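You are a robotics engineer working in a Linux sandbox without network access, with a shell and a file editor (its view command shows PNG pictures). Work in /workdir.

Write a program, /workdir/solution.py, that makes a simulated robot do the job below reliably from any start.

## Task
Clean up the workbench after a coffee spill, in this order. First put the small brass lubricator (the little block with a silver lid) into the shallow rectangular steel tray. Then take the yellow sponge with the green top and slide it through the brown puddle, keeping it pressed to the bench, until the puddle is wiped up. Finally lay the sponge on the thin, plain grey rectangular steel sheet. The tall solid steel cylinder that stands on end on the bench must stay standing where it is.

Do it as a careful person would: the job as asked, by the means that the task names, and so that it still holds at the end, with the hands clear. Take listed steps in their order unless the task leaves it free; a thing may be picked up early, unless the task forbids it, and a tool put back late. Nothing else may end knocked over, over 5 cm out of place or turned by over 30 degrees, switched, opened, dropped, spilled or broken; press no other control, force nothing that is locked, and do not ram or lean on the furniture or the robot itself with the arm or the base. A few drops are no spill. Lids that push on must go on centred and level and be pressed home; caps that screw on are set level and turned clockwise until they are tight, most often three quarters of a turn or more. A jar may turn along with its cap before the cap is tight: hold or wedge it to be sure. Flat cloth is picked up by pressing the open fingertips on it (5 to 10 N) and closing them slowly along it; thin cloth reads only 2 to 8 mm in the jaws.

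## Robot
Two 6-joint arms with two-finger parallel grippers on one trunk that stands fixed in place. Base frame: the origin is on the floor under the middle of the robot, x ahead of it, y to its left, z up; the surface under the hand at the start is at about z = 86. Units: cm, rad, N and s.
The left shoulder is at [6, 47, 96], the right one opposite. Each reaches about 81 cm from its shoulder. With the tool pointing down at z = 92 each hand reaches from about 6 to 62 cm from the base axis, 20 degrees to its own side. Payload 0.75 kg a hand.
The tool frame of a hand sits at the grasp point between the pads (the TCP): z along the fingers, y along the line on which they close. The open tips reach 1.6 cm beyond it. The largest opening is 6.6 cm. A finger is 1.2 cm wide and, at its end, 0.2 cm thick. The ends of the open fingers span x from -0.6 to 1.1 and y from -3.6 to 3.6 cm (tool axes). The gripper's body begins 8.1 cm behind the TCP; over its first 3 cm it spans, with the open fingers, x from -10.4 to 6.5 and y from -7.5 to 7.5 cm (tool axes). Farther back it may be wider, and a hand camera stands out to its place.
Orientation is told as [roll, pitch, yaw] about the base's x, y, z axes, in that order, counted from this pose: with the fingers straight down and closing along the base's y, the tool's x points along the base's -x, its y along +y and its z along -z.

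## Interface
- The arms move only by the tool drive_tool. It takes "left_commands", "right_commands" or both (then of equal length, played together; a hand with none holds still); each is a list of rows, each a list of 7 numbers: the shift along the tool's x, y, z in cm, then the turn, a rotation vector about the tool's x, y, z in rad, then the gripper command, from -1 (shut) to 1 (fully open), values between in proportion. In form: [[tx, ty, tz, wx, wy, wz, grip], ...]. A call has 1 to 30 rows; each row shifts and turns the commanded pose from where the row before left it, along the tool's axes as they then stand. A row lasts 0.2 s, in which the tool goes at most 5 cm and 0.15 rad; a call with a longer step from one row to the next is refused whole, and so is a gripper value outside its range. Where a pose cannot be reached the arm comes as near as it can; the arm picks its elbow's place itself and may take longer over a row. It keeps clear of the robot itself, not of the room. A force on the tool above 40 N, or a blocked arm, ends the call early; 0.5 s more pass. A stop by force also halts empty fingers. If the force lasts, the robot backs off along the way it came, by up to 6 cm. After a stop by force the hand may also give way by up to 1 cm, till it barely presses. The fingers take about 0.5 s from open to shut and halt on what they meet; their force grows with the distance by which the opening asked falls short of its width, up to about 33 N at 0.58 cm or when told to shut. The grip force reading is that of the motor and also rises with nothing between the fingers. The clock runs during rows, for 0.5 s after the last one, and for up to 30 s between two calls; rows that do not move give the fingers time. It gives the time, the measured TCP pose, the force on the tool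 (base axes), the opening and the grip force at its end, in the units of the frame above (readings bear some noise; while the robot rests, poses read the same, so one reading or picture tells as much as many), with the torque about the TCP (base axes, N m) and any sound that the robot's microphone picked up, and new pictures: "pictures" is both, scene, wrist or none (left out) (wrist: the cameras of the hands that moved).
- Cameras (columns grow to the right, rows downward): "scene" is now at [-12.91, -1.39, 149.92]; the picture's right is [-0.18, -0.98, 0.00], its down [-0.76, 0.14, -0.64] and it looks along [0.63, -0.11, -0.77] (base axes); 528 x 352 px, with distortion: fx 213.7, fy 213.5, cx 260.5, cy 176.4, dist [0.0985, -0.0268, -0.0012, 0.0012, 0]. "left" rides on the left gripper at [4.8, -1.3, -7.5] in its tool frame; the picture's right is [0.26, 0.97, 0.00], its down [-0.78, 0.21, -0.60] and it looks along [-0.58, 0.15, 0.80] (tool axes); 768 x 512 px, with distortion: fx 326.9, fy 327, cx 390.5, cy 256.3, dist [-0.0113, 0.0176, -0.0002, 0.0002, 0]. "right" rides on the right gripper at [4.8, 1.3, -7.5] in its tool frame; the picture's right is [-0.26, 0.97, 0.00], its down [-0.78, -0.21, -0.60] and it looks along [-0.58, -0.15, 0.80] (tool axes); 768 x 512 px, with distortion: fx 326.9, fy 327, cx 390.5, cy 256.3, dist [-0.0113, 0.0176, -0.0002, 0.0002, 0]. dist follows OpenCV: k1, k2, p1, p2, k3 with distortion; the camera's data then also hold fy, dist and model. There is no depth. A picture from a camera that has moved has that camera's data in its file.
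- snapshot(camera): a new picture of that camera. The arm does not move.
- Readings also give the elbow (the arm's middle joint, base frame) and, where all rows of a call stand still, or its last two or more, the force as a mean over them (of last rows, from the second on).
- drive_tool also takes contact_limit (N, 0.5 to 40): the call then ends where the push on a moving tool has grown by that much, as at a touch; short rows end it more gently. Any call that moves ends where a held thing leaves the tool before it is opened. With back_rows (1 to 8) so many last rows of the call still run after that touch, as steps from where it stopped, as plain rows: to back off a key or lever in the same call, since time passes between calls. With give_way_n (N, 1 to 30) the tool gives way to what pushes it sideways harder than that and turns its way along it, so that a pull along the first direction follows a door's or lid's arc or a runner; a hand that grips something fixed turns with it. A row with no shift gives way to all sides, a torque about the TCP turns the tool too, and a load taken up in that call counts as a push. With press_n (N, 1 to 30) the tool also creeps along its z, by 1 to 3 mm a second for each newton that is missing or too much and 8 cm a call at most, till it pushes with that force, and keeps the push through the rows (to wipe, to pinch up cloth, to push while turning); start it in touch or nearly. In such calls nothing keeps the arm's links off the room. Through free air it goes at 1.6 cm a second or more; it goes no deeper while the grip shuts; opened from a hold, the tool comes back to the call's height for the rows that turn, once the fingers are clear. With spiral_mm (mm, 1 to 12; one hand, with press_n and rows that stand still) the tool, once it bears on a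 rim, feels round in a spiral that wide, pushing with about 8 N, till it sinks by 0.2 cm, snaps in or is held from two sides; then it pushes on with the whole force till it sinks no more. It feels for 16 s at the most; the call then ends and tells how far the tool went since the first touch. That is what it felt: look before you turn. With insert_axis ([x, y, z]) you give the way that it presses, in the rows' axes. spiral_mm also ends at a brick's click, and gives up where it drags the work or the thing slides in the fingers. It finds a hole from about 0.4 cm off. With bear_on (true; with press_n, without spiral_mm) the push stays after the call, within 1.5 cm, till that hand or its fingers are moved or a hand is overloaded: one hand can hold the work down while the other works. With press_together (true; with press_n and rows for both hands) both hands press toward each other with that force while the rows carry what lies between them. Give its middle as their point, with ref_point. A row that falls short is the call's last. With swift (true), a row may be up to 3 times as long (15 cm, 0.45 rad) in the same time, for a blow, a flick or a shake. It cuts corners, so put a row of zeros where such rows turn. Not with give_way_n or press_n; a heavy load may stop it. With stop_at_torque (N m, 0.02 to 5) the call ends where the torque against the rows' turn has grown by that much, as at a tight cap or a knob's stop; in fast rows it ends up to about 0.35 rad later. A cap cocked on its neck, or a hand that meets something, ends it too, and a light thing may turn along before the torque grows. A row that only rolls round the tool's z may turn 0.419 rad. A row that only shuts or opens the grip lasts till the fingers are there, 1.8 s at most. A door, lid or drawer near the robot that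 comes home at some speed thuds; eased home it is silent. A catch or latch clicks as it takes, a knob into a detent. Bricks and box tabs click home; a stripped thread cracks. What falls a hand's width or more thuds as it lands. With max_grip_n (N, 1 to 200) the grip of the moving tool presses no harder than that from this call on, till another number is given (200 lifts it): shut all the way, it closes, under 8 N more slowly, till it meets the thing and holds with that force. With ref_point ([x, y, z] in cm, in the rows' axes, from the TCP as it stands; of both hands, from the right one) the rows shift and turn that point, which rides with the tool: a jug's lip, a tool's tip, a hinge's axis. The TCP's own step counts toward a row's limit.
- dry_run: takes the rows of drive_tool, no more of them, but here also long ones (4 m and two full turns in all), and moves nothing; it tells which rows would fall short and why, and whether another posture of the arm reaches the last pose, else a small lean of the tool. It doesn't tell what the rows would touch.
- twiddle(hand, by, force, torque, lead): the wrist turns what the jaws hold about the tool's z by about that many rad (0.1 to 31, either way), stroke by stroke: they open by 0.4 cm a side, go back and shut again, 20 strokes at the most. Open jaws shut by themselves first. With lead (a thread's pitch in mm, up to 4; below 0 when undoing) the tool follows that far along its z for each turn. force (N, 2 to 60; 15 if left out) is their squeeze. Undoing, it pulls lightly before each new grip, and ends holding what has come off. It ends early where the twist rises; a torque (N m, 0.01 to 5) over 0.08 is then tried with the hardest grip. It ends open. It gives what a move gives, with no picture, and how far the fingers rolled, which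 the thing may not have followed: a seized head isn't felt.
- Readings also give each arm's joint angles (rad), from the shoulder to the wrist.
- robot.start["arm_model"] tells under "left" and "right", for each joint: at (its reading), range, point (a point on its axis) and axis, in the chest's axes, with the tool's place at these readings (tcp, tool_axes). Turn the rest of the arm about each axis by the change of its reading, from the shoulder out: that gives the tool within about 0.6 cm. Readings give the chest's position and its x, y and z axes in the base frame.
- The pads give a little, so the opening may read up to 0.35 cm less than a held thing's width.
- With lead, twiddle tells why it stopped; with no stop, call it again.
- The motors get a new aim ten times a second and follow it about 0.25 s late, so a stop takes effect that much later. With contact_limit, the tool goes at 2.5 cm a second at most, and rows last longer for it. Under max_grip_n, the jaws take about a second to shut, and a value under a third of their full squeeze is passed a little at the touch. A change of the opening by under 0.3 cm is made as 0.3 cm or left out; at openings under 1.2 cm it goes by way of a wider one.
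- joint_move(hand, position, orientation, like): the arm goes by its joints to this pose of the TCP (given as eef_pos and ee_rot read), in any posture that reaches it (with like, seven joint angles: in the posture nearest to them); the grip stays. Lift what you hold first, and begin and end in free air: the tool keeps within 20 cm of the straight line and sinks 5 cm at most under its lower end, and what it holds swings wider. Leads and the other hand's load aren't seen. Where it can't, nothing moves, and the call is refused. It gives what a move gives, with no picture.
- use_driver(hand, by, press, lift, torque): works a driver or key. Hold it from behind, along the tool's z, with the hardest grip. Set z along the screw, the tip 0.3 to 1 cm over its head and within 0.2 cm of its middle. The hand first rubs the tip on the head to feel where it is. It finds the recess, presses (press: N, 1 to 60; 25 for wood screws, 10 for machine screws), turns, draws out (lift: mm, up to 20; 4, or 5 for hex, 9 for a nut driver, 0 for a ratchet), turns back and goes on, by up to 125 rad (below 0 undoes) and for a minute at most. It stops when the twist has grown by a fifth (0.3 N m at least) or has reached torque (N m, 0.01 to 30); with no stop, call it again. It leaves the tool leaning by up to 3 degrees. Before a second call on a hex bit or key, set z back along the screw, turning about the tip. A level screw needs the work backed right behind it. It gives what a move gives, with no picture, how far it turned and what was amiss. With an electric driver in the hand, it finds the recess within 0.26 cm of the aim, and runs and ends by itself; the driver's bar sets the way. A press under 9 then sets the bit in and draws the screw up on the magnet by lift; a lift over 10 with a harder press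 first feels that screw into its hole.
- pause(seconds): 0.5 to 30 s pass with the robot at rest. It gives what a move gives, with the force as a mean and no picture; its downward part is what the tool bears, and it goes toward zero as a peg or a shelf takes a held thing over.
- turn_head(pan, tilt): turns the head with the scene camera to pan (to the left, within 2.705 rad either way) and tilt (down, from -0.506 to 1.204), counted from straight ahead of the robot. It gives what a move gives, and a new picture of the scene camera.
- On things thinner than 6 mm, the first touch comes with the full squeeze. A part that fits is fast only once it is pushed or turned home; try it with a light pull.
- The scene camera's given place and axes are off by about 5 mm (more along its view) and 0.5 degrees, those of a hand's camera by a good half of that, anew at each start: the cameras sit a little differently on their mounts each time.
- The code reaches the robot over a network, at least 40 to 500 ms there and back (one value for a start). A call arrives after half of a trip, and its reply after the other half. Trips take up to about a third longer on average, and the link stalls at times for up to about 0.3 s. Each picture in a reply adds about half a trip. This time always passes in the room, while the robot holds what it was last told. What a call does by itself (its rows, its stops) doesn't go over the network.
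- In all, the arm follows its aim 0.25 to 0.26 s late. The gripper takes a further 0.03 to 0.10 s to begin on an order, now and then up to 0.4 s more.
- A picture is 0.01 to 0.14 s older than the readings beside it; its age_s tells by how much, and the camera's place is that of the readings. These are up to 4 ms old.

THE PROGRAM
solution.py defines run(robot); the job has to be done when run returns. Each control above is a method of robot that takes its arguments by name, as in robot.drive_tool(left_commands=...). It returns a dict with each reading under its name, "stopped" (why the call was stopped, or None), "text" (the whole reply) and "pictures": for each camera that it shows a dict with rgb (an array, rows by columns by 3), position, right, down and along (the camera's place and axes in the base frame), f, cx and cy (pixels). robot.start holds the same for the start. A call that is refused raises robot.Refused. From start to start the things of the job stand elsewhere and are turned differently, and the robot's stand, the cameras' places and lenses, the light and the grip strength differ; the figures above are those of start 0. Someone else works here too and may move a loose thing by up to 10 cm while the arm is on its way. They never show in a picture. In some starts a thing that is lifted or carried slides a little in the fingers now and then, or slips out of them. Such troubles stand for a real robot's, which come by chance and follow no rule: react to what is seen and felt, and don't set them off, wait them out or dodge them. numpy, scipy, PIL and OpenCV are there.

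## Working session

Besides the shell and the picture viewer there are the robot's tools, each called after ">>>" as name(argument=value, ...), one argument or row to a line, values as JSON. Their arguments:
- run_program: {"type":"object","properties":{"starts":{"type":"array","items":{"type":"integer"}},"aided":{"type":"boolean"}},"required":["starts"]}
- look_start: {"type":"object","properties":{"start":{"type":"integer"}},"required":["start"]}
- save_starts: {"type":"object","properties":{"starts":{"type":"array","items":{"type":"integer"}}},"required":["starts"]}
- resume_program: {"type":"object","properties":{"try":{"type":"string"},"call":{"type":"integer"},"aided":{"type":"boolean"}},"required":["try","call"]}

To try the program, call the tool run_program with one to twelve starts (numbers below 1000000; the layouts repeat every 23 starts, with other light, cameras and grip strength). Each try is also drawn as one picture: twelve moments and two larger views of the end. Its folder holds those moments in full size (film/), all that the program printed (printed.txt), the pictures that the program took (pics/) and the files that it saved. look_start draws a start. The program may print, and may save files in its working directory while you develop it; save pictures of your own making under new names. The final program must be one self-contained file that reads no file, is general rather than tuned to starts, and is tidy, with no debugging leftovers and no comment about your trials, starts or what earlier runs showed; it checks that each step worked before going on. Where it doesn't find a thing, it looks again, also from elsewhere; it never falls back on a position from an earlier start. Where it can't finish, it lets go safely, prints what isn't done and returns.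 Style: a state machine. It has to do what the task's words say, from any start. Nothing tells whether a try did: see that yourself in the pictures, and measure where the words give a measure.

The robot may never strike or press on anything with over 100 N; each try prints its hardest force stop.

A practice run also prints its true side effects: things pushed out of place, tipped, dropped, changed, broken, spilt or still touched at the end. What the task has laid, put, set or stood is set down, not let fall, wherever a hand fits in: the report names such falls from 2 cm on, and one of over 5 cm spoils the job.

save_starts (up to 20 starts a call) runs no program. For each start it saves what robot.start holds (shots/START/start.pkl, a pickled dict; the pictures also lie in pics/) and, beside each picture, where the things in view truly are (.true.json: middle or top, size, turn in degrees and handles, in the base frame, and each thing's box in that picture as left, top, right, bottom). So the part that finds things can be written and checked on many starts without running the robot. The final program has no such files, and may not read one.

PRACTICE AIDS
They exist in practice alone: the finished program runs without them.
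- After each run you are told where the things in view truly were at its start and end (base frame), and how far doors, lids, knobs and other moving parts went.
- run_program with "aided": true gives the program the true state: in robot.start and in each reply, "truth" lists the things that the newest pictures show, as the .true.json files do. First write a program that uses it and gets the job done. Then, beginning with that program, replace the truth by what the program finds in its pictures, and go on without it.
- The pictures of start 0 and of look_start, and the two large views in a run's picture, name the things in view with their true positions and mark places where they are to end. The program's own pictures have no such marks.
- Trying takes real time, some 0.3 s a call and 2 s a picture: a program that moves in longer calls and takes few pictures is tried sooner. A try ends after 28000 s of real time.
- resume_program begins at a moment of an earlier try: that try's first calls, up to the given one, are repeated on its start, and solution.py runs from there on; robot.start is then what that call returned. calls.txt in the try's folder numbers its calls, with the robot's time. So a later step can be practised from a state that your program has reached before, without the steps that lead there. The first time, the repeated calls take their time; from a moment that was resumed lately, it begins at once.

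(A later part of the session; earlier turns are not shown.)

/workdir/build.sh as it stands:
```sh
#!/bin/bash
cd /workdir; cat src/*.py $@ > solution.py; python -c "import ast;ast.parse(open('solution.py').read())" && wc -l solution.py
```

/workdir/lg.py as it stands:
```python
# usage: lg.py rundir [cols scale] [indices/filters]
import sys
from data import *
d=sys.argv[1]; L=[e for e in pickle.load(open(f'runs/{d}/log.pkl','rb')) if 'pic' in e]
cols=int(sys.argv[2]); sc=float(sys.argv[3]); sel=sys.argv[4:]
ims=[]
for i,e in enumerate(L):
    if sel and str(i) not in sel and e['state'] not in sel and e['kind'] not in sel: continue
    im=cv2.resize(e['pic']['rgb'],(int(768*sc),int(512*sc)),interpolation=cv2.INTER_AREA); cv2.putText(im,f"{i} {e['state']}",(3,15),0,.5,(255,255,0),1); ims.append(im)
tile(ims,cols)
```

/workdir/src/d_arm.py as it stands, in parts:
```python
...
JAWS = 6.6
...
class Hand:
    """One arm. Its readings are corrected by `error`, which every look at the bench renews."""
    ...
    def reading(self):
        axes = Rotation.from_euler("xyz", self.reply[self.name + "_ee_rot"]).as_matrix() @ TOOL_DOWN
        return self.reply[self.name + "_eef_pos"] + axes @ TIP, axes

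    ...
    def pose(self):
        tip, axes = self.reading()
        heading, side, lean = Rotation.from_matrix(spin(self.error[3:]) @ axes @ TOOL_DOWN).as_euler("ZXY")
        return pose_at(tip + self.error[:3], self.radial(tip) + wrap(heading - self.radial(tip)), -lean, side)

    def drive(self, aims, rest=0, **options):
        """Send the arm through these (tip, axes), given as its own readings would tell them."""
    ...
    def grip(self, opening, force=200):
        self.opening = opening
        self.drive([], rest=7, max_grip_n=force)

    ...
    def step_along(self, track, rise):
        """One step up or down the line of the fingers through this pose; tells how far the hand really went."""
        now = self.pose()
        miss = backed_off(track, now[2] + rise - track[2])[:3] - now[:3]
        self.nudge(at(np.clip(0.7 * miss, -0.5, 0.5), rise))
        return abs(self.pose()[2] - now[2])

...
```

View /workdir/start0/pics/000_scene.png

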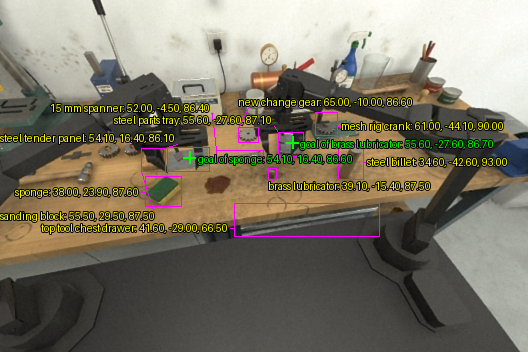

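```bash
cd /workdir && ls runs/011_start4 runs/011_start4/film; cat runs/011_start4/dev.txt | cut -c1-170 | head -150
```

```text
runs/011_start4:
calls.txt
dev.txt
film
film.png
log.pkl
pics
printed.txt
solution.py

runs/011_start4/film:
00_0s.png
01_15s.png
02_32s.png
03_53s.png
04_69s.png
05_88s.png
06_104s.png
07_122s.png
08_147s.png
09_182s.png
10_214s.png
11_248s.png
== survey #0 t=0
  #1 t=3.0 l n=11 p=[ 32.66  46.83 112.67] F=[13.1, -0.2, 9.9] w=6.59 gf=0.1  
  #2 t=6.4 r n=13 p=[ 32.56 -46.95 112.86] F=[10.3, 0.1, 8.0] w=6.59 gf=0.0  
== find_block #3 t=8
  #4 t=11.7 r n=13 p=[ 35.26  -9.07 104.88] F=[-11.4, -16.4, -9.1] w=6.59 gf=0.1  
  look right pose [ 36.06  -8.85 103.92   0.92   0.19  -0.02] err [0.85 0.28 0.69] [-1.   -0.74  0.38] [(56, 77)] 1.6s
   locate_block (array([39.27, -3.64, 87.5 ]), 92, 0.94)
== take_block #5 t=12
   matched [39.27 -3.53 87.    1.6   0.15  0.  ]
  #6 t=15.2 r n=9 p=[38.27 -4.96 96.15] F=[-16.3, -18.0, -5.0] w=4.8 gf=0.1  
  #7 t=16.2 r n=1 p=[38.52 -4.88 96.05] F=[-16.7, -18.3, -6.3] w=4.8 gf=0.2  
  look right pose [39.49 -4.82 94.82  1.6   0.16  0.  ] err [0.99 0.18 0.41] [-0.73 -0.58  0.54] [(20, 23), (122, 127)] 1.4s
   locate_block (array([39.24, -3.71, 87.5 ]), 95, 0.87)
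   matched [39.23 -3.61 87.    1.66  0.15  0.  ]
  #9 t=18.5 r n=3 p=[38.59 -4.1  92.26] F=[4.9, 4.5, 6.2] w=4.8 gf=0.1  
  #10 t=19.5 r n=1 p=[38.31 -4.02 91.44] F=[4.3, 3.3, 6.5] w=4.8 gf=0.0  
  look right pose [39.27 -4.01 90.04  1.66  0.16  0.  ] err [0.97 0.14 0.25] [-0.6  -0.54  0.59] [(7, 7), (50, 64), (230, 283)] 1.8s
   locate_block (array([39.25, -3.73, 87.5 ]), 90, 0.87)
  #12 t=21.9 r n=1 p=[38.13 -4.26 90.8 ] F=[9.1, 10.7, 4.4] w=4.8 gf=0.0  
  #13 t=22.9 r n=1 p=[38.12 -4.26 91.01] F=[-9.7, -13.2, -6.0] w=4.8 gf=0.0  
  #14 t=23.9 r n=1 p=[38.25 -4.12 91.55] F=[-10.3, -12.8, -5.7] w=4.8 gf=0.1  
  #15 t=24.9 r n=1 p=[38.42 -3.92 91.6 ] F=[1.6, 0.9, 2.4] w=4.8 gf=0.0  
  #16 t=25.9 r n=1 p=[38.46 -3.79 91.29] F=[5.4, 4.2, 6.6] w=4.8 gf=0.1  
  #17 t=26.9 r n=1 p=[38.35 -3.88 90.5 ] F=[5.5, 5.9, 6.4] w=4.8 gf=0.1  
  #18 t=27.9 r n=1 p=[38.37 -3.89 89.79] F=[4.7, 4.7, 6.3] w=4.8 gf=0.1  
  #19 t=29.0 r n=1 p=[38.24 -3.81 89.  ] F=[4.4, 3.5, 6.5] w=4.8 gf=0.0  
  #20 t=30.0 r n=1 p=[38.26 -3.64 88.35] F=[3.4, 2.8, 6.0] w=4.8 gf=0.0  
  #21 t=32.4 r n=7 p=[38.24 -3.61 88.26] F=[-1.9, -2.9, 4.5] w=2.35 gf=23.3  
== put_block #21 t=32
  #22 t=33.5 r n=1 p=[37.96 -3.89 88.29] F=[-1.8, -2.7, -4.4] w=2.35 gf=24.0  
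  #23 t=34.5 r n=1 p=[37.87 -3.95 88.8 ] F=[-7.3, -9.0, -8.8] w=2.35 gf=23.9  
  #24 t=35.5 r n=1 p=[38.11 -3.9  89.87] F=[-6.0, -6.7, -9.2] w=2.35 gf=24.0  
  #25 t=36.5 r n=1 p=[38.21 -3.98 90.7 ] F=[-5.0, -4.1, -11.1] w=2.35 gf=23.9  
  #26 t=37.5 r n=1 p=[38.21 -4.12 91.67] F=[-2.0, -2.5, -11.5] w=2.35 gf=24.0  
  #27 t=38.6 r n=1 p=[38.21 -4.15 92.89] F=[-2.2, -1.2, -11.8] w=2.35 gf=23.8  
  #28 t=40.0 r n=3 p=[41.44 -8.37 93.49] F=[20.5, 20.7, 1.1] w=2.35 gf=23.6  
  #29 t=41.4 r n=3 p=[ 44.77 -12.82  93.07] F=[20.1, 16.9, -0.8] w=2.35 gf=23.8  
  #30 t=42.8 r n=3 p=[ 48.06 -17.21  92.99] F=[21.7, 14.6, -0.5] w=2.35 gf=24.1  
  #31 t=44.2 r n=3 p=[ 51.19 -21.64  93.23] F=[-10.8, -5.3, -8.4] w=2.35 gf=23.9  
  #32 t=45.2 r n=1 p=[ 51.24 -21.69  93.26] F=[-0.3, 0.8, -3.4] w=2.35 gf=23.4  
  #33 t=46.2 r n=1 p=[ 51.77 -21.85  92.89] F=[16.6, 9.7, 2.0] w=2.35 gf=24.0  
   track_slab (array([ 53.2, -21. ,  88.5]), 98, 0.52)
  #35 t=47.8 r n=1 p=[ 51.69 -21.94  92.17] F=[15.3, 8.5, 1.9] w=2.35 gf=24.0  
  #36 t=48.9 r n=1 p=[ 51.73 -21.91  91.82] F=[12.1, 5.8, 4.1] w=2.35 gf=24.2  
  #37 t=49.9 r n=1 p=[ 51.73 -21.82  91.44] F=[5.9, 3.2, 3.6] w=2.35 gf=23.8  
  #38 t=50.9 r n=1 p=[ 51.88 -21.74  91.17] F=[4.7, 2.0, 5.4] w=2.35 gf=23.8  
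  #39 t=51.9 r n=1 p=[ 51.79 -21.71  90.35] F=[5.0, 1.3, 4.9] w=2.35 gf=24.3  
  #40 t=52.9 r n=1 p=[ 51.84 -21.67  89.6 ] F=[5.0, 1.8, 5.4] w=2.35 gf=23.9  
  #41 t=53.9 r n=1 p=[ 51.87 -21.64  89.2 ] F=[1.4, 0.0, 3.7] w=2.35 gf=23.8  
  #42 t=54.9 r n=1 p=[ 51.89 -21.62  88.83] F=[-2.2, -2.0, 2.5] w=2.35 gf=23.8  
  #43 t=55.9 r n=1 p=[ 51.98 -21.58  88.67] F=[-2.2, -2.2, 5.6] w=2.35 gf=23.9  
  #44 t=56.9 r n=1 p=[ 52.06 -21.53  88.66] F=[-4.4, -2.1, 8.1] w=2.35 gf=24.3  
  #45 t=57.9 r n=1 p=[ 52.18 -21.45  88.68] F=[1.4, 0.1, 10.4] w=2.35 gf=24.0  
  #46 t=61.2 r n=7 p=[ 52.18 -21.42  88.67] F=[-1.9, -1.0, -0.7] w=3.95 gf=0.0  
  #47 t=62.2 r n=1 p=[ 51.9  -21.55  88.6 ] F=[-1.5, 0.3, -0.8] w=3.95 gf=0.0  
  #48 t=63.2 r n=1 p=[ 51.64 -21.74  88.93] F=[-9.2, -4.3, -6.0] w=3.95 gf=0.1  
  #49 t=64.2 r n=1 p=[ 51.93 -21.58  90.11] F=[-9.0, -2.9, -6.6] w=3.95 gf=0.1  
  #50 t=65.2 r n=1 p=[ 51.79 -21.65  90.63] F=[-1.9, -1.9, -8.9] w=3.95 gf=0.1  
  #51 t=66.3 r n=1 p=[ 51.79 -21.66  92.02] F=[-3.3, 0.0, -9.0] w=3.95 gf=0.1  
  #52 t=67.3 r n=1 p=[ 51.68 -21.71  92.64] F=[-3.1, -0.9, -8.9] w=3.95 gf=0.0  
  #53 t=68.9 r n=4 p=[ 48.68 -23.19  98.24] F=[19.9, 10.0, 3.4] w=6.59 gf=0.1  
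   track_slab (array([ 52.43, -21.15,  88.58]), 98, 1.0)
== survey #54 t=69
  #55 t=73.1 r n=14 p=[ 31.91 -47.32 112.44] F=[13.0, 1.1, 8.0] w=6.59 gf=0.1  
   track_slab (array([ 52.56, -21.  ,  88.2 ]), 98, 0.81)
   track_slab (array([56.34, 19.69, 86.3 ]), 90, 0.85)
   remains 730
== take_sponge #56 t=74
  #57 t=77.2 l n=7 p=[ 42.11  34.97 104.66] F=[-14.3, 5.4, -5.4] w=6.59 gf=0.1  
  look left pose [ 42.5   36.05 103.45  -0.34   0.01   0.09] err [0.78 0.97 0.39] [ 5.25 -2.34 -1.05] [(16, 26)] 1.3s
   track_slab (array([45.02, 33.62, 89.2 ]), 102, 0.98)
   matched [45.02 33.62 87.4  -1.36  0.3   0.  ]
  #59 t=81.5 l n=13 p=[43.88 35.52 98.15] F=[0.6, -1.5, 4.1] w=6.59 gf=0.1  
  #60 t=82.5 l n=1 p=[43.7  35.66 97.69] F=[2.3, 0.6, 6.2] w=6.59 gf=0.0  
  look left pose [44.27 37.25 96.57 -1.37  0.3  -0.06] err [0.61 1.84 0.51] [ 4.88  1.   -1.88] [(10, 13), (19, 39)] 1.4s
   track_slab (array([44.95, 34.54, 89.98]), 103, 0.95)
   matched [44.95 34.54 87.4  -1.35  0.3   0.  ]
  #62 t=84.8 l n=3 p=[44.29 33.76 92.05] F=[2.5, 0.3, 7.4] w=6.59 gf=0.0  
  #63 t=85.8 l n=1 p=[44.11 33.69 91.46] F=[2.5, 1.8, 6.9] w=6.59 gf=0.1  
  look left pose [44.59 34.97 90.   -1.37  0.31  0.01] err [0.42 1.51 0.18] [ 4.47  0.94 -2.68] [(1, 1), (6, 8), (64, 109)] 2.3s
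   track_slab (array([44.9 , 34.4 , 89.73]), 103, 0.73)
  #65 t=88.2 l n=1 p=[44.03 33.92 91.23] F=[-8.4, 0.6, 1.2] w=6.59 gf=0.0  
  #66 t=89.3 l n=1 p=[43.99 34.   91.29] F=[-14.8, 2.0, -2.7] w=6.59 gf=0.0  
  #67 t=90.3 l n=1 p=[44.1  34.03 91.37] F=[-9.1, 1.0, 0.2] w=6.59 gf=0.1  
  #68 t=91.3 l n=1 p=[44.28 34.02 91.54] F=[-13.8, 1.8, -0.6] w=6.59 gf=0.1  
  #69 t=92.3 l n=1 p=[44.31 34.06 91.54] F=[-7.8, 2.9, 0.9] w=6.59 gf=0.0  
  #70 t=93.3 l n=1 p=[44.3  33.99 91.54] F=[-3.1, 2.5, 2.2] w=6.59 gf=0.0  
  #71 t=94.3 l n=1 p=[44.61 33.81 91.22] F=[3.3, 0.3, 7.1] w=6.59 gf=0.1  
  #72 t=95.3 l n=1 p=[44.42 33.74 90.47] F=[2.6, 0.9, 6.6] w=6.59 gf=0.0  
  #73 t=96.3 l n=1 p=[44.43 33.49 89.7 ] F=[3.0, 0.6, 8.0] w=6.59 gf=0.0  
  #74 t=97.3 l n=1 p=[44.35 33.28 88.9 ] F=[3.5, 0.6, 7.2] w=6.59 gf=0.1  
  #75 t=98.4 l n=1 p=[44.34 33.12 88.51] F=[0.6, 0.3, 6.9] w=6.59 gf=0.1  
  #76 t=102.1 l n=7 p=[44.33 33.02 88.35] F=[-1.6, 0.7, 3.4] w=4.78 gf=6.8  
  #77 t=103.5 l n=1 p=[43.78 33.24 88.47] F=[2.5, -1.1, -5.7] w=4.54 gf=6.2  
  #78 t=104.5 l n=1 p=[44.01 33.45 89.31] F=[-1.4, -1.1, -10.6] w=4.37 gf=6.3  
  #79 t=105.7 l n=1 p=[44.17 33.62 90.65] F=[1.9, -1.0, -8.2] w=4.22 gf=6.7  
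  #80 t=106.7 l n=1 p=[44.13 33.96 91.89] F=[-1.5, -0.9, -9.7] w=4.14 gf=6.6  
  #81 t=108.1 l n=1 p=[44.17 34.24 92.98] F=[3.4, -1.5, -6.3] w=4.08 gf=6.9  
== wipe #81 t=108
   plan_wipe 58
  #82 t=110.3 l n=3 p=[43.61 29.35 93.03] F=[10.3, -1.4, -3.2] w=4.05 gf=7.6  
  #83 t=112.2 l n=3 p=[43.09 24.43 93.55] F=[-5.5, 4.4, -0.7] w=4.03 gf=7.2  
  #84 t=113.8 l n=3 p=[42.67 19.47 93.15] F=[-11.8, 8.6, -0.8] w=4.03 gf=7.0  
  #85 t=115.0 l n=2 p=[42.6  17.81 92.71] F=[-10.3, 7.5, -0.1] w=4.03 gf=7.2  
  #86 t=116.1 l n=1 p=[42.83 17.59 92.01] F=[-7.6, 7.1, 0.6] w=4.03 gf=6.4  
  #87 t=117.2 l n=1 p=[43.07 17.43 91.32] F=[-9.5, 6.6, 1.2] w=4.03 gf=7.6  
  #88 t=118.2 l n=1 p=[43.32 17.19 90.65] F=[-3.1, 1.6, 4.6] w=4.03 gf=7.1  
  #89 t=119.5 l n=1 p=[43.5  17.05 89.94] F=[2.2, -0.6, 4.9] w=4.03 gf=6.8  
  #90 t=121.2 l n=1 p=[43.47 16.96 89.09] F=[0.0, -0.1, 3.7] w=4.03 gf=7.2  
  #91 t=122.4 l n=1 p=[43.45 16.9  88.67] F=[-5.3, 2.0, 3.0] w=4.03 gf=7.3  
  #92 t=123.4 l n=1 p=[43.5  16.96 88.33] F=[-12.1, 8.7, 2.7] w=4.03 gf=7.4  
  #93 t=124.4 l n=1 p=[43.68 16.83 88.16] F=[-13.5, 9.6, 5.8] w=4.03 gf=7.7  
  #94 t=125.4 l n=1 p=[43.83 16.74 88.14] F=[-14.8, 9.7, 7.8] w=4.03 gf=7.4  
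  #95 t=126.4 l n=1 p=[43.94 16.65 88.15] F=[-16.0, 12.5, 13.2] w=4.03 gf=7.6  
  #96 t=128.6 l n=3 p=[43.6  14.85 88.15] F=[-6.1, 13.8, 10.7] w=3.7 gf=6.7  
  #97 t=130.0 l n=3 p=[42.23 12.94 88.16] F=[-5.6, 16.7, 8.9] w=3.39 gf=6.8  
  #98 t=131.4 l n=3 p=[40.38 10.44 88.13] F=[-5.5, 15.1, 6.0] w=3.31 gf=7.3  
  #99 t=133.3 l n=3 p=[38.39  7.8  88.1 ] F=[-3.5, 13.6, 6.0] w=3.33 gf=8.2  
  #100 t=135.3 l n=3 p=[36.48  5.51 88.1 ] F=[-4.1, 13.8, 7.4] w=3.3 gf=8.2  
  #101 t=136.7 l n=3 p=[35.4   3.16 88.11] F=[-9.8, 19.4, 6.4] w=3.31 gf=8.9  
  #102 t=138.1 l n=3 p=[36.05  1.89 88.09] F=[-12.0, 7.2, 9.3] w=3.39 gf=10.4  
  #103 t=140.0 l n=3 p=[37.87  3.41 88.14] F=[3.2, -20.3, 9.0] w=3.65 gf=11.0  
  #104 t=141.9 l n=3 p=[39.77  5.65 88.11] F=[-1.0, -10.7, 8.5] w=3.39 gf=11.2  
  #105 t=143.3 l n=3 p=[41.5   7.7  88.12] F=[3.1, -18.2, 10.9] w=3.66 gf=10.2  
  #106 t=145.3 l n=3 p=[43.41 10.52 88.13] F=[6.5, -18.8, 9.8] w=3.66 gf=10.5  
  #107 t=146.7 l n=3 p=[43.65 12.92 88.14] F=[11.0, -19.1, 8.6] w=3.65 gf=10.3  
  #108 t=148.1 l n=3 p=[43.28 16.23 88.15] F=[13.1, -16.8, 7.9] w=3.62 gf=9.7  
  #109 t=150.0 l n=3 p=[42.51 17.04 88.17] F=[17.3, -6.7, 9.0] w=3.39 gf=7.3  
  #110 t=151.4 l n=3 p=[40.53 15.12 88.14] F=[-0.2, 10.8, 6.5] w=3.18 gf=7.6  
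  #111 t=152.8 l n=3 p=[38.45 12.83 88.12] F=[-5.9, 16.1, 7.0] w=3.18 gf=7.5  
  #112 t=154.2 l n=3 p=[36.56 10.41 88.1 ] F=[-5.1, 15.1, 5.3] w=3.22 gf=9.2  
  #113 t=155.7 l n=3 p=[34.73  8.09 88.09] F=[-5.5, 18.4, 7.7] w=3.22 gf=8.6  
  #114 t=157.1 l n=3 p=[32.83  5.64 88.09] F=[-3.1, 16.4, 4.2] w=3.22 gf=8.3  
== check_wipe #114 t=157
  #115 t=158.1 l n=1 p=[32.2   5.55 88.11] F=[1.1, 3.8, -2.5] w=3.26 gf=10.1  
  #116 t=159.1 l n=1 p=[31.81  5.85 88.34] F=[0.4, 0.5, -9.3] w=3.26 gf=9.6  
  #117 t=160.1 l n=1 p=[32.12  5.78 89.57] F=[-0.4, 0.8, -9.3] w=3.26 gf=9.5  
  #118 t=161.1 l n=1 p=[32.22  5.98 90.82] F=[-0.8, -0.2, -10.5] w=3.26 gf=9.3  
  #119 t=162.1 l n=1 p=[32.09  6.26 92.14] F=[-1.2, 0.5, -9.8] w=3.26 gf=9.7  
  #120 t=163.1 l n=1 p=[31.86  6.63 93.49] F=[0.9, 0.9, -9.7] w=3.26 gf=9.9  
  #121 t=164.6 l n=3 p=[36.67  9.71 94.18] F=[-5.7, 4.8, -4.5] w=3.26 gf=9.2  
  #122 t=166.0 l n=3 p=[41.78 12.35 94.61] F=[-13.2, 11.8, -3.0] w=3.26 gf=10.2  
  #123 t=167.4 l n=3 p=[46.96 15.   93.86] F=[-14.9, 8.8, -3.7] w=3.26 gf=9.9  
  #124 t=168.8 l n=3 p=[52.08 17.78 93.4 ] F=[-18.6, 9.1, -3.9] w=3.26 gf=9.6  
  #125 t=170.2 l n=3 p=[55.6  19.54 93.38] F=[-23.6, 9.1, -3.6] w=3.26 gf=10.3  
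  #126 t=171.2 l n=1 p=[55.74 19.66 93.33] F=[-22.8, 8.4, -2.8] w=3.26 gf=9.3  
   remains None
== lay_sponge #127 t=172
  #128 t=174.1 l n=3 p=[55.88 19.64 93.21] F=[5.5, -1.1, 5.3] w=3.26 gf=10.1  
  #129 t=175.1 l n=1 p=[55.84 19.68 92.95] F=[2.4, 0.1, 4.3] w=3.26 gf=9.6  
```

```bash
cd /workdir && sed -n 150,185p runs/011_start4/dev.txt | cut -c1-170; cat runs/011_start4/printed.txt | head -20; sed -n 1,6p runs/011_start19/calls.txt | cut -c1-600; python lg.py runs/011_start4 4 0.5 0 3 4 6 7 8 9 10 11 12 13 14
```

```text
  #129 t=175.1 l n=1 p=[55.84 19.68 92.95] F=[2.4, 0.1, 4.3] w=3.26 gf=9.6  
  #130 t=176.2 l n=1 p=[55.82 19.61 92.28] F=[4.3, -0.5, 5.4] w=3.26 gf=9.2  
  #131 t=177.2 l n=1 p=[55.9  19.44 91.39] F=[5.4, -0.5, 5.8] w=3.26 gf=10.0  
  #132 t=178.2 l n=1 p=[55.79 19.07 90.65] F=[5.5, -2.2, 6.1] w=3.26 gf=9.7  
  #133 t=179.2 l n=1 p=[55.86 18.85 89.88] F=[2.8, -0.3, 4.7] w=3.26 gf=9.4  
  #134 t=180.2 l n=1 p=[55.84 18.69 89.5 ] F=[4.1, -1.3, 6.0] w=3.26 gf=10.1  
  #135 t=181.2 l n=1 p=[55.86 18.63 89.15] F=[-0.3, 1.7, 5.6] w=3.26 gf=10.0  
  #136 t=182.2 l n=1 p=[55.87 18.56 88.94] F=[-4.7, 3.3, 5.2] w=3.26 gf=9.4  
  #137 t=183.2 l n=1 p=[55.93 18.5  88.83] F=[-4.8, 4.1, 5.5] w=3.26 gf=10.3  
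  #138 t=184.2 l n=1 p=[56.02 18.4  88.78] F=[1.1, 1.4, 9.6] w=3.28 gf=9.9  
  #139 t=186.7 l n=7 p=[56.11 18.33 88.88] F=[-5.1, 3.8, 8.1] w=6.54 gf=0.1  
  #140 t=187.7 l n=1 p=[55.77 18.46 88.82] F=[-3.3, 0.7, -0.1] w=6.54 gf=0.0  
  #141 t=188.7 l n=1 p=[55.62 18.61 89.51] F=[-14.6, 6.2, -4.6] w=6.58 gf=0.1  
  #142 t=189.7 l n=1 p=[55.97 18.85 90.71] F=[-15.1, 6.2, -5.2] w=6.58 gf=0.0  
  #143 t=190.7 l n=1 p=[56.   19.19 91.43] F=[-10.3, 3.7, -6.4] w=6.58 gf=0.2  
  #144 t=191.7 l n=1 p=[56.15 19.44 92.36] F=[-7.8, 1.9, -7.7] w=6.58 gf=0.1  
  #145 t=192.7 l n=1 p=[55.97 19.56 92.44] F=[-3.2, 0.7, -8.8] w=6.58 gf=0.1  
  #146 t=193.7 l n=1 p=[56.05 19.61 93.04] F=[-2.4, 0.5, -8.6] w=6.58 gf=0.1  
   track_slab (array([56.  , 19.98, 90.25]), -87, 0.61)
== survey #147 t=194
== let_go #147 t=194
  #148 t=196.5 l n=7 p=[56.1  19.66 93.24] F=[1.6, -2.1, -7.7] w=6.58 gf=0.0  
  #149 t=197.6 l n=1 p=[56.15 19.89 94.2 ] F=[-2.5, -0.1, -8.3] w=6.58 gf=0.1  
  #150 t=198.6 l n=1 p=[56.22 20.25 95.53] F=[-1.9, -0.3, -9.6] w=6.58 gf=0.0  
== survey #150 t=199
== let_go #150 t=199
  #151 t=200.8 l n=7 p=[56.3  20.28 95.75] F=[0.8, -1.0, -8.1] w=6.58 gf=0.1  
== survey #151 t=201
== let_go #151 t=201
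  #152 t=203.0 l n=7 p=[56.31 20.28 95.84] F=[11.2, -3.3, -3.8] w=6.58 gf=0.0  
== survey #152 t=203
== let_go #152 t=203
  #153 t=205.2 l n=7 p=[56.32 20.31 95.95] F=[11.2, -4.1, -2.6] w=6.58 gf=0.1  
== survey #153 t=205
== let_go #153 t=205
  #154 t=207.4 l n=7 p=[56.32 20.29 96.01] F=[10.8, -4.9, -2.3] w=6.58 gf=0.1  
survey: the left arm has no safe way there
survey: the left arm has no safe way there
survey: the left arm has no safe way there
survey: the left arm has no safe way there
survey: the left arm has no safe way there
survey: the left arm has no safe way there
survey: the left arm has no safe way there
survey: the left arm has no safe way there
survey: the left arm has no safe way there
survey: the left arm has no safe way there
survey: the left arm has no safe way there
survey: the left arm has no safe way there
survey: the left arm has no safe way there
survey: the left arm has no safe way there
survey: the left arm has no safe way there
survey: the left arm has no safe way there
survey: the left arm has no safe way there
survey: the left arm has no safe way there
survey: the left arm has no safe way there
survey: the left arm has no safe way there
1 1.5 s drive_tool
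2 4.0 s drive_tool
3 5.6 s turn_head
4 7.2 s drive_tool
5 7.7 s snapshot
6 10.7 s drive_toolTraceback (most recent call last):
  File "/workdir/lg.py", line 4, in <module>
    d=sys.argv[1]; L=[e for e in pickle.load(open(f'runs/{d}/log.pkl','rb')) if 'pic' in e]
                                             ~~~~^^^^^^^^^^^^^^^^^^^^^^^^^^
FileNotFoundError: [Errno 2] No such file or directory: 'runs/runs/011_start4/log.pkl'
```

View /workdir/v/m1.png

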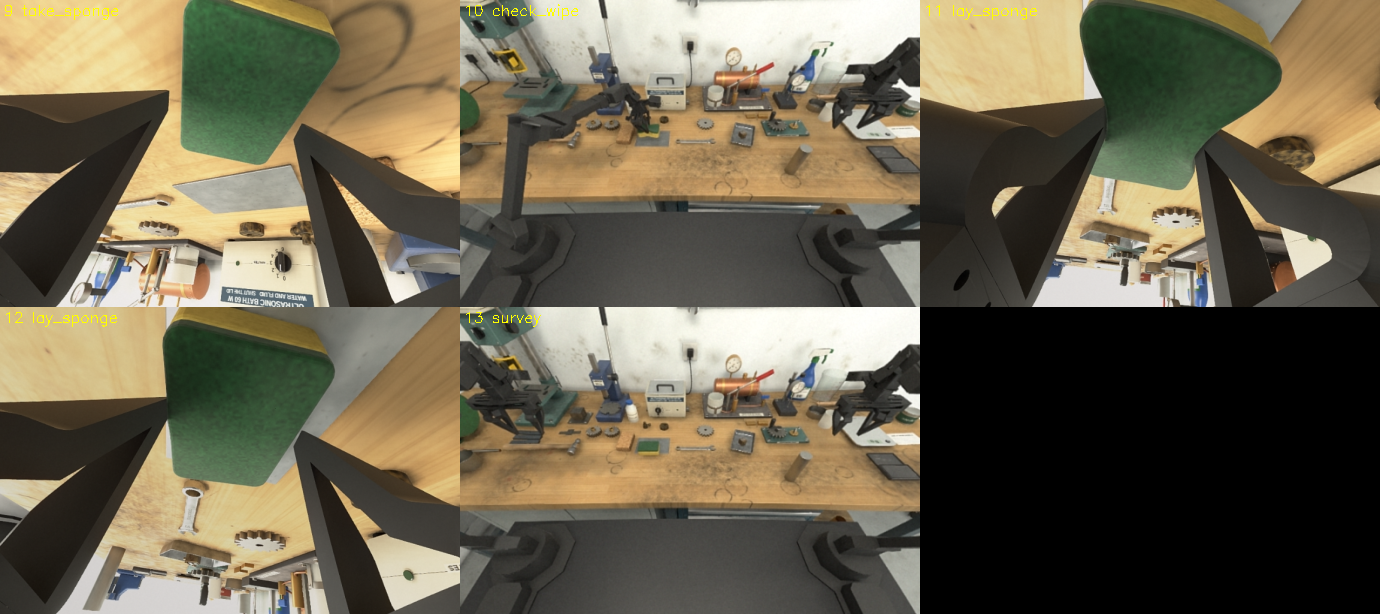

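```bash
cd /workdir && python lg.py 011_start4 4 0.5 0 3 4 6 7 8 9 10 11 12 13 14
```

```text
(no output)
```

View /workdir/v/m1.png

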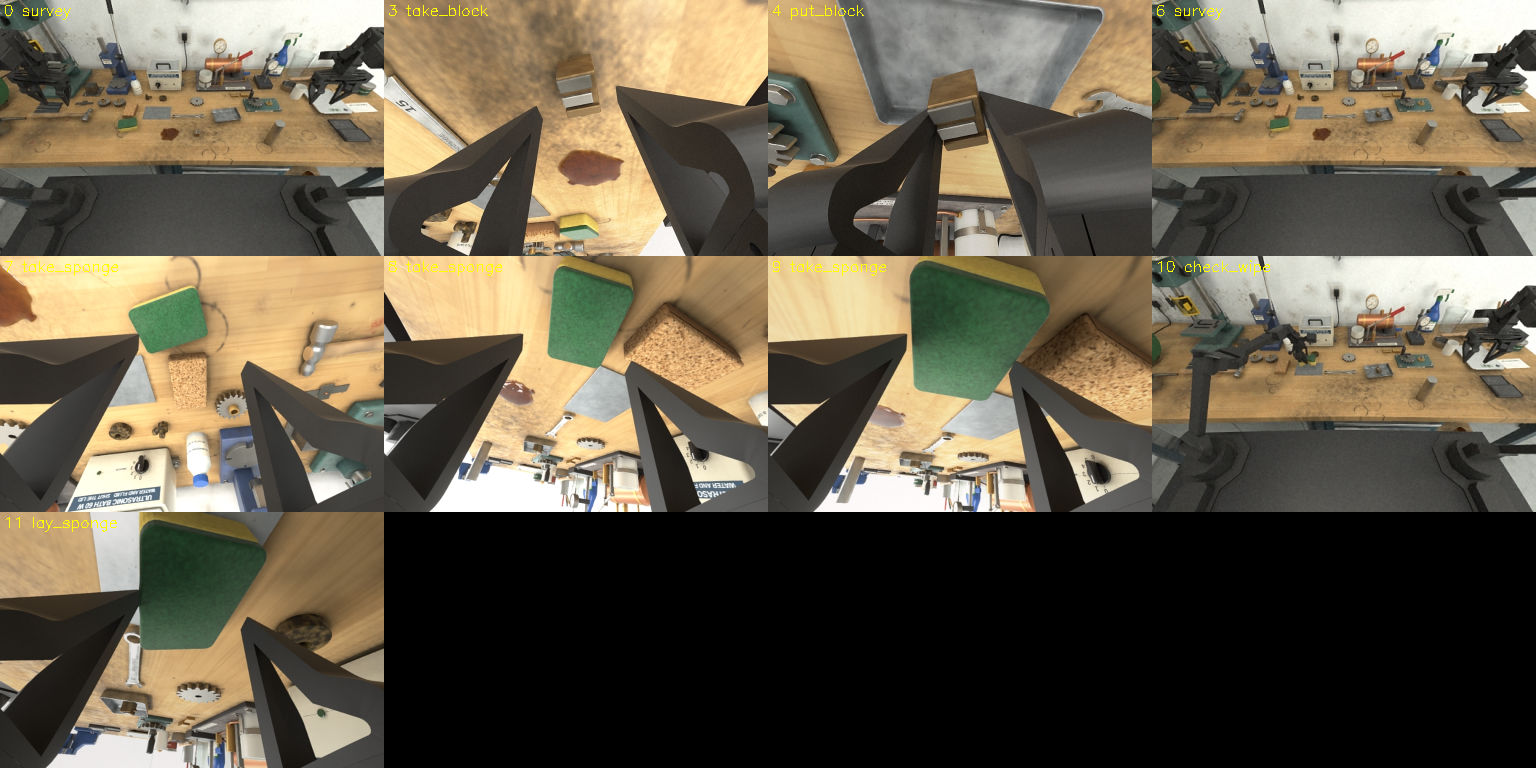

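```bash
cd /workdir && cat > e_rel.py <<'EOF'

np.set_printoptions(precision=2, suppress=True, linewidth=200)
def mkhand(robot, name):
    h = Hand.__new__(Hand); h.robot, h.name, h.reply = robot, name, robot.start
    h.shoulder = np.array([6.0, 47.0 if name == "left" else -47.0, 96.0]); h.error = np.zeros(6); h.opening = 0; h.views, h.ties = [], []
    h.aim = h.reading(); return h
def run(robot):
    h = mkhand(robot, 'left'); f = open('dev.txt', 'w'); ims = []
    def show(tag):
        r = robot.snapshot(camera='left'); t = [t for t in r.get('truth', []) if t['name'] == 'sponge']
        ims.append(r['pictures']['left']['rgb'])
        print(tag, h.pose(), h.width, h.reply['left_wrist_force'], t, file=f, flush=True)
    show('held')
    h.grip(5.5); show('5.5')
    h.grip(6.2); show('6.2')
    h.grip(JAWS); show('open')
    h.drive([], rest=10); show('wait')
    track = h.pose()
    for i in range(10):
        h.step_along(track, 0.5); show(f'up{i}')
    ims = [cv2.resize(i, (384, 256), interpolation=cv2.INTER_AREA) for i in ims] + [np.zeros((256, 384, 3), np.uint8)] * (-len(ims) % 4)
    cv2.imwrite('mont.png', np.vstack([np.hstack(ims[i:i + 4]) for i in range(0, len(ims), 4)])[..., ::-1])
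EOF
./build.sh e_rel.py; sed -n 136,141p runs/011_start4/calls.txt
```

```text
1128 solution.py
136 182.2 s drive_tool
137 183.2 s drive_tool
138 184.2 s drive_tool
139 186.7 s drive_tool
140 187.7 s drive_tool
141 188.7 s drive_tool
```

>>> resume_program(
  try="011_start4",
  call=138,
  aided=true,
)

```text
start 4: the program ran to its end; ended at 211 s after 29 calls; force stops 0; side effects: none; picture: runs/012_start4/film.png
truly, at the start (base frame, cm): brass lubricator middle [38.1, -3.5, 87.5], turned 2.0 degrees; steel parts tray middle [51.6, -21.2, 87.1], turned -82.0 degrees; sponge middle [44.1, 32.9, 87.6]; steel tender panel middle [55.0, 19.0, 86.1], turned -90.0 degrees; steel billet middle [33.4, -39.1, 93.0], turned 112.0 degrees; 15 mm spanner middle [52.0, 0.5, 86.4], turned -88.0 degrees; sanding block middle [55.5, 34.5, 87.5], turned -2.0 degrees; oily eccentric middle [68.0, 17.0, 86.8], turned -40.0 degrees; new change gear middle [65.0, -5.0, 86.6], turned -90.0 degrees; sooty clack valve middle [68.4, 26.2, 87.8], turned -60.0 degrees; bronze bush middle [63.0, 43.0, 88.2], slid to 0.0 (shut 0.0, open 1.3); gear with a started bush middle [63.0, 43.0, 87.0], turned -90.0 degrees
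truly, at the end (base frame, cm): brass lubricator middle [52.3, -21.4, 87.9], turned -61.0 degrees; steel parts tray middle [51.6, -21.2, 87.1], turned -82.0 degrees; sponge middle [56.1, 18.1, 87.9]; steel tender panel middle [54.3, 18.9, 86.1], turned -90.0 degrees; steel billet middle [33.4, -39.1, 93.0], turned 112.0 degrees; oily eccentric middle [68.0, 17.0, 86.8], turned -40.0 degrees; sanding block middle [55.5, 34.5, 87.5], turned -2.0 degrees; 15 mm spanner middle [52.0, 0.5, 86.4], turned -88.0 degrees; cleaning fluid bottle middle [75.0, 34.5, 91.5], turned -80.0 degrees; bronze bush middle [63.0, 43.0, 88.2], slid to 0.0 (shut 0.0, open 1.3); gear with a started bush middle [63.0, 43.0, 87.0], turned -90.0 degrees; new change gear middle [65.0, -5.0, 86.6], turned -90.0 degrees; bath lid middle [84.9, 16.0, 100.1], turned to -0.0 degrees (shut 0.0, open 105.0); bronze bush middle [63.0, 52.0, 88.2], slid to 0.0 (shut 0.0, open 1.3); gear with a started bush middle [63.0, 52.0, 87.0], turned -90.0 degrees; mesh rig crank middle [61.0, -39.1, 90.0], turned to 0.0 degrees (shut 0.0, open 360.0)
truly, parts that move: bronze bush slides from 0 (shut) to 13 (open) mm: 0 at the start, 0 to 0 on the way, 0 at the end; spoke's cross strip turns from 0 (shut) to 360 (open) degrees: 0 at the start, 0 to 0 on the way, 0 at the end; mesh rig crank turns from 0 (shut) to 360 (open) degrees: 0 at the start, 0 to 0 on the way, 0 at the end; top tool chest drawer slides from 0 (shut) to 375 (open) mm: 0 at the start, 0 to 0 on the way, 0 at the end; second tool chest drawer slides from 0 (shut) to 375 (open) mm: 0 at the start, 0 to 0 on the way, 0 at the end; pump ram slides from 0 (shut) to 32 (open) mm: 0 at the start, 0 to 0 on the way, 0 at the end; test pump lever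 turns from 0 (shut) to 40 (open) degrees: -0 at the start, -0 to -0 on the way, -0 at the end; let-off valve turns from 0 (shut) to 90 (open) degrees: 0 at the start, 0 to 0 on the way, 0 at the end
```

```bash
cd /workdir && cat runs/012_start4/dev.txt | cut -c1-260
```

```text
held [56.08 18.18 87.16 -1.44  0.38  0.02] 3.28 [1.3, 1.6, 9.9] [{'name': 'sponge', 'centre': [55.8, 18.0, 87.9], 'corners': [[59.4, 14.1, 89.2], [58.5, 22.5, 86.7], [52.3, 21.8, 86.8], [53.2, 13.5, 89.2]], 'top_z': 89.6}]
5.5 [56.18 18.12 87.21 -1.44  0.39  0.02] 5.57 [3.3, 0.6, 9.8] [{'name': 'sponge', 'centre': [56.0, 17.9, 87.9], 'corners': [[59.4, 13.7, 89.2], [58.5, 22.6, 86.6], [52.5, 22.0, 89.2], [53.4, 13.2, 89.2]], 'top_z': 89.5}]
6.2 [56.24 18.12 87.23 -1.44  0.39  0.02] 6.14 [9.6, -1.4, 11.0] [{'name': 'sponge', 'centre': [56.0, 17.9, 87.9], 'corners': [[59.4, 13.7, 89.2], [58.6, 22.6, 86.6], [52.6, 22.0, 89.2], [53.4, 13.1, 89.2]], 'top_z': 89.5}]
open [56.32 18.12 87.25 -1.44  0.4   0.02] 6.54 [9.5, -2.0, 11.7] [{'name': 'sponge', 'centre': [56.1, 17.9, 87.9], 'corners': [[59.5, 13.7, 89.2], [58.6, 22.6, 89.2], [52.7, 22.0, 86.6], [53.5, 13.1, 86.6]], 'top_z': 89.5}]
wait [56.32 18.12 87.25 -1.44  0.4   0.02] 6.54 [8.6, -1.3, 10.6] [{'name': 'sponge', 'centre': [56.1, 17.9, 87.9], 'corners': [[59.5, 13.7, 89.2], [58.6, 22.6, 89.2], [52.7, 22.0, 86.6], [53.5, 13.1, 86.6]], 'top_z': 89.5}]
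up0 [56.3  18.12 87.25 -1.44  0.4   0.02] 6.53 [7.7, -2.2, 6.7] [{'name': 'sponge', 'centre': [56.1, 17.9, 87.9], 'corners': [[59.5, 13.7, 89.2], [58.6, 22.6, 89.2], [52.7, 22.0, 86.6], [53.5, 13.1, 86.6]], 'top_z': 89.5}]
up1 [56.07 18.18 87.23 -1.44  0.39  0.01] 6.54 [4.9, -2.6, 2.3] [{'name': 'sponge', 'centre': [55.9, 17.9, 87.9], 'corners': [[59.4, 13.8, 86.6], [58.4, 22.7, 86.6], [52.4, 22.0, 89.2], [53.4, 13.1, 89.2]], 'top_z': 89.5}]
up2 [55.72 18.39 87.33 -1.45  0.38  0.  ] 6.59 [-19.3, 8.1, -2.9] [{'name': 'sponge', 'centre': [55.6, 17.9, 87.9], 'corners': [[59.3, 14.0, 86.6], [57.9, 22.8, 86.6], [52.0, 21.9, 89.2], [53.4, 13.0, 89.2]], 'top_z': 89.5}]
up3 [56.06 18.28 88.19 -1.46  0.38  0.01] 6.59 [-23.4, 9.7, -1.8] [{'name': 'sponge', 'centre': [55.9, 17.9, 87.9], 'corners': [[59.5, 13.9, 89.2], [58.3, 22.8, 89.2], [52.4, 21.9, 86.6], [53.6, 13.1, 86.6]], 'top_z': 89.5}]
up4 [56.15 18.64 88.37 -1.46  0.38  0.  ] 6.59 [-20.4, 8.1, -3.6] [{'name': 'sponge', 'centre': [56.0, 18.0, 87.9], 'corners': [[59.4, 13.8, 86.6], [58.6, 22.8, 89.2], [52.6, 22.2, 86.6], [53.5, 13.3, 86.6]], 'top_z': 89.5}]
up5 [56.12 18.7  88.59 -1.46  0.38 -0.  ] 6.59 [-20.0, 7.7, -4.2] [{'name': 'sponge', 'centre': [56.0, 18.0, 87.9], 'corners': [[59.4, 13.8, 86.6], [58.6, 22.8, 89.2], [52.6, 22.2, 88.0], [53.5, 13.3, 86.6]], 'top_z': 89.5}]
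up6 [56.21 18.82 88.97 -1.46  0.38 -0.01] 6.59 [-18.0, 6.4, -4.0] [{'name': 'sponge', 'centre': [56.1, 18.1, 87.9], 'corners': [[59.4, 13.8, 89.2], [58.7, 22.8, 89.2], [52.7, 22.3, 86.6], [53.4, 13.4, 86.6]], 'top_z': 89.5}]
up7 [56.12 19.02 88.99 -1.46  0.37 -0.01] 6.59 [-12.7, 4.5, -5.5] [{'name': 'sponge', 'centre': [56.1, 18.1, 87.9], 'corners': [[59.4, 13.8, 88.0], [58.7, 22.8, 89.2], [52.7, 22.3, 89.2], [53.4, 13.4, 89.2]], 'top_z': 89.5}]
up8 [56.13 19.04 89.42 -1.46  0.37 -0.01] 6.59 [-13.0, 4.7, -6.7] [{'name': 'sponge', 'centre': [56.1, 18.1, 87.9], 'corners': [[59.4, 13.8, 88.0], [58.7, 22.8, 89.2], [52.7, 22.3, 89.2], [53.4, 13.4, 89.2]], 'top_z': 89.5}]
up9 [56.07 19.12 89.63 -1.46  0.37 -0.02] 6.59 [-10.6, 3.2, -7.2] [{'name': 'sponge', 'centre': [56.1, 18.1, 87.9], 'corners': [[59.4, 13.8, 88.0], [58.7, 22.8, 89.2], [52.7, 22.3, 89.2], [53.4, 13.4, 89.2]], 'top_z': 89.5}]
```

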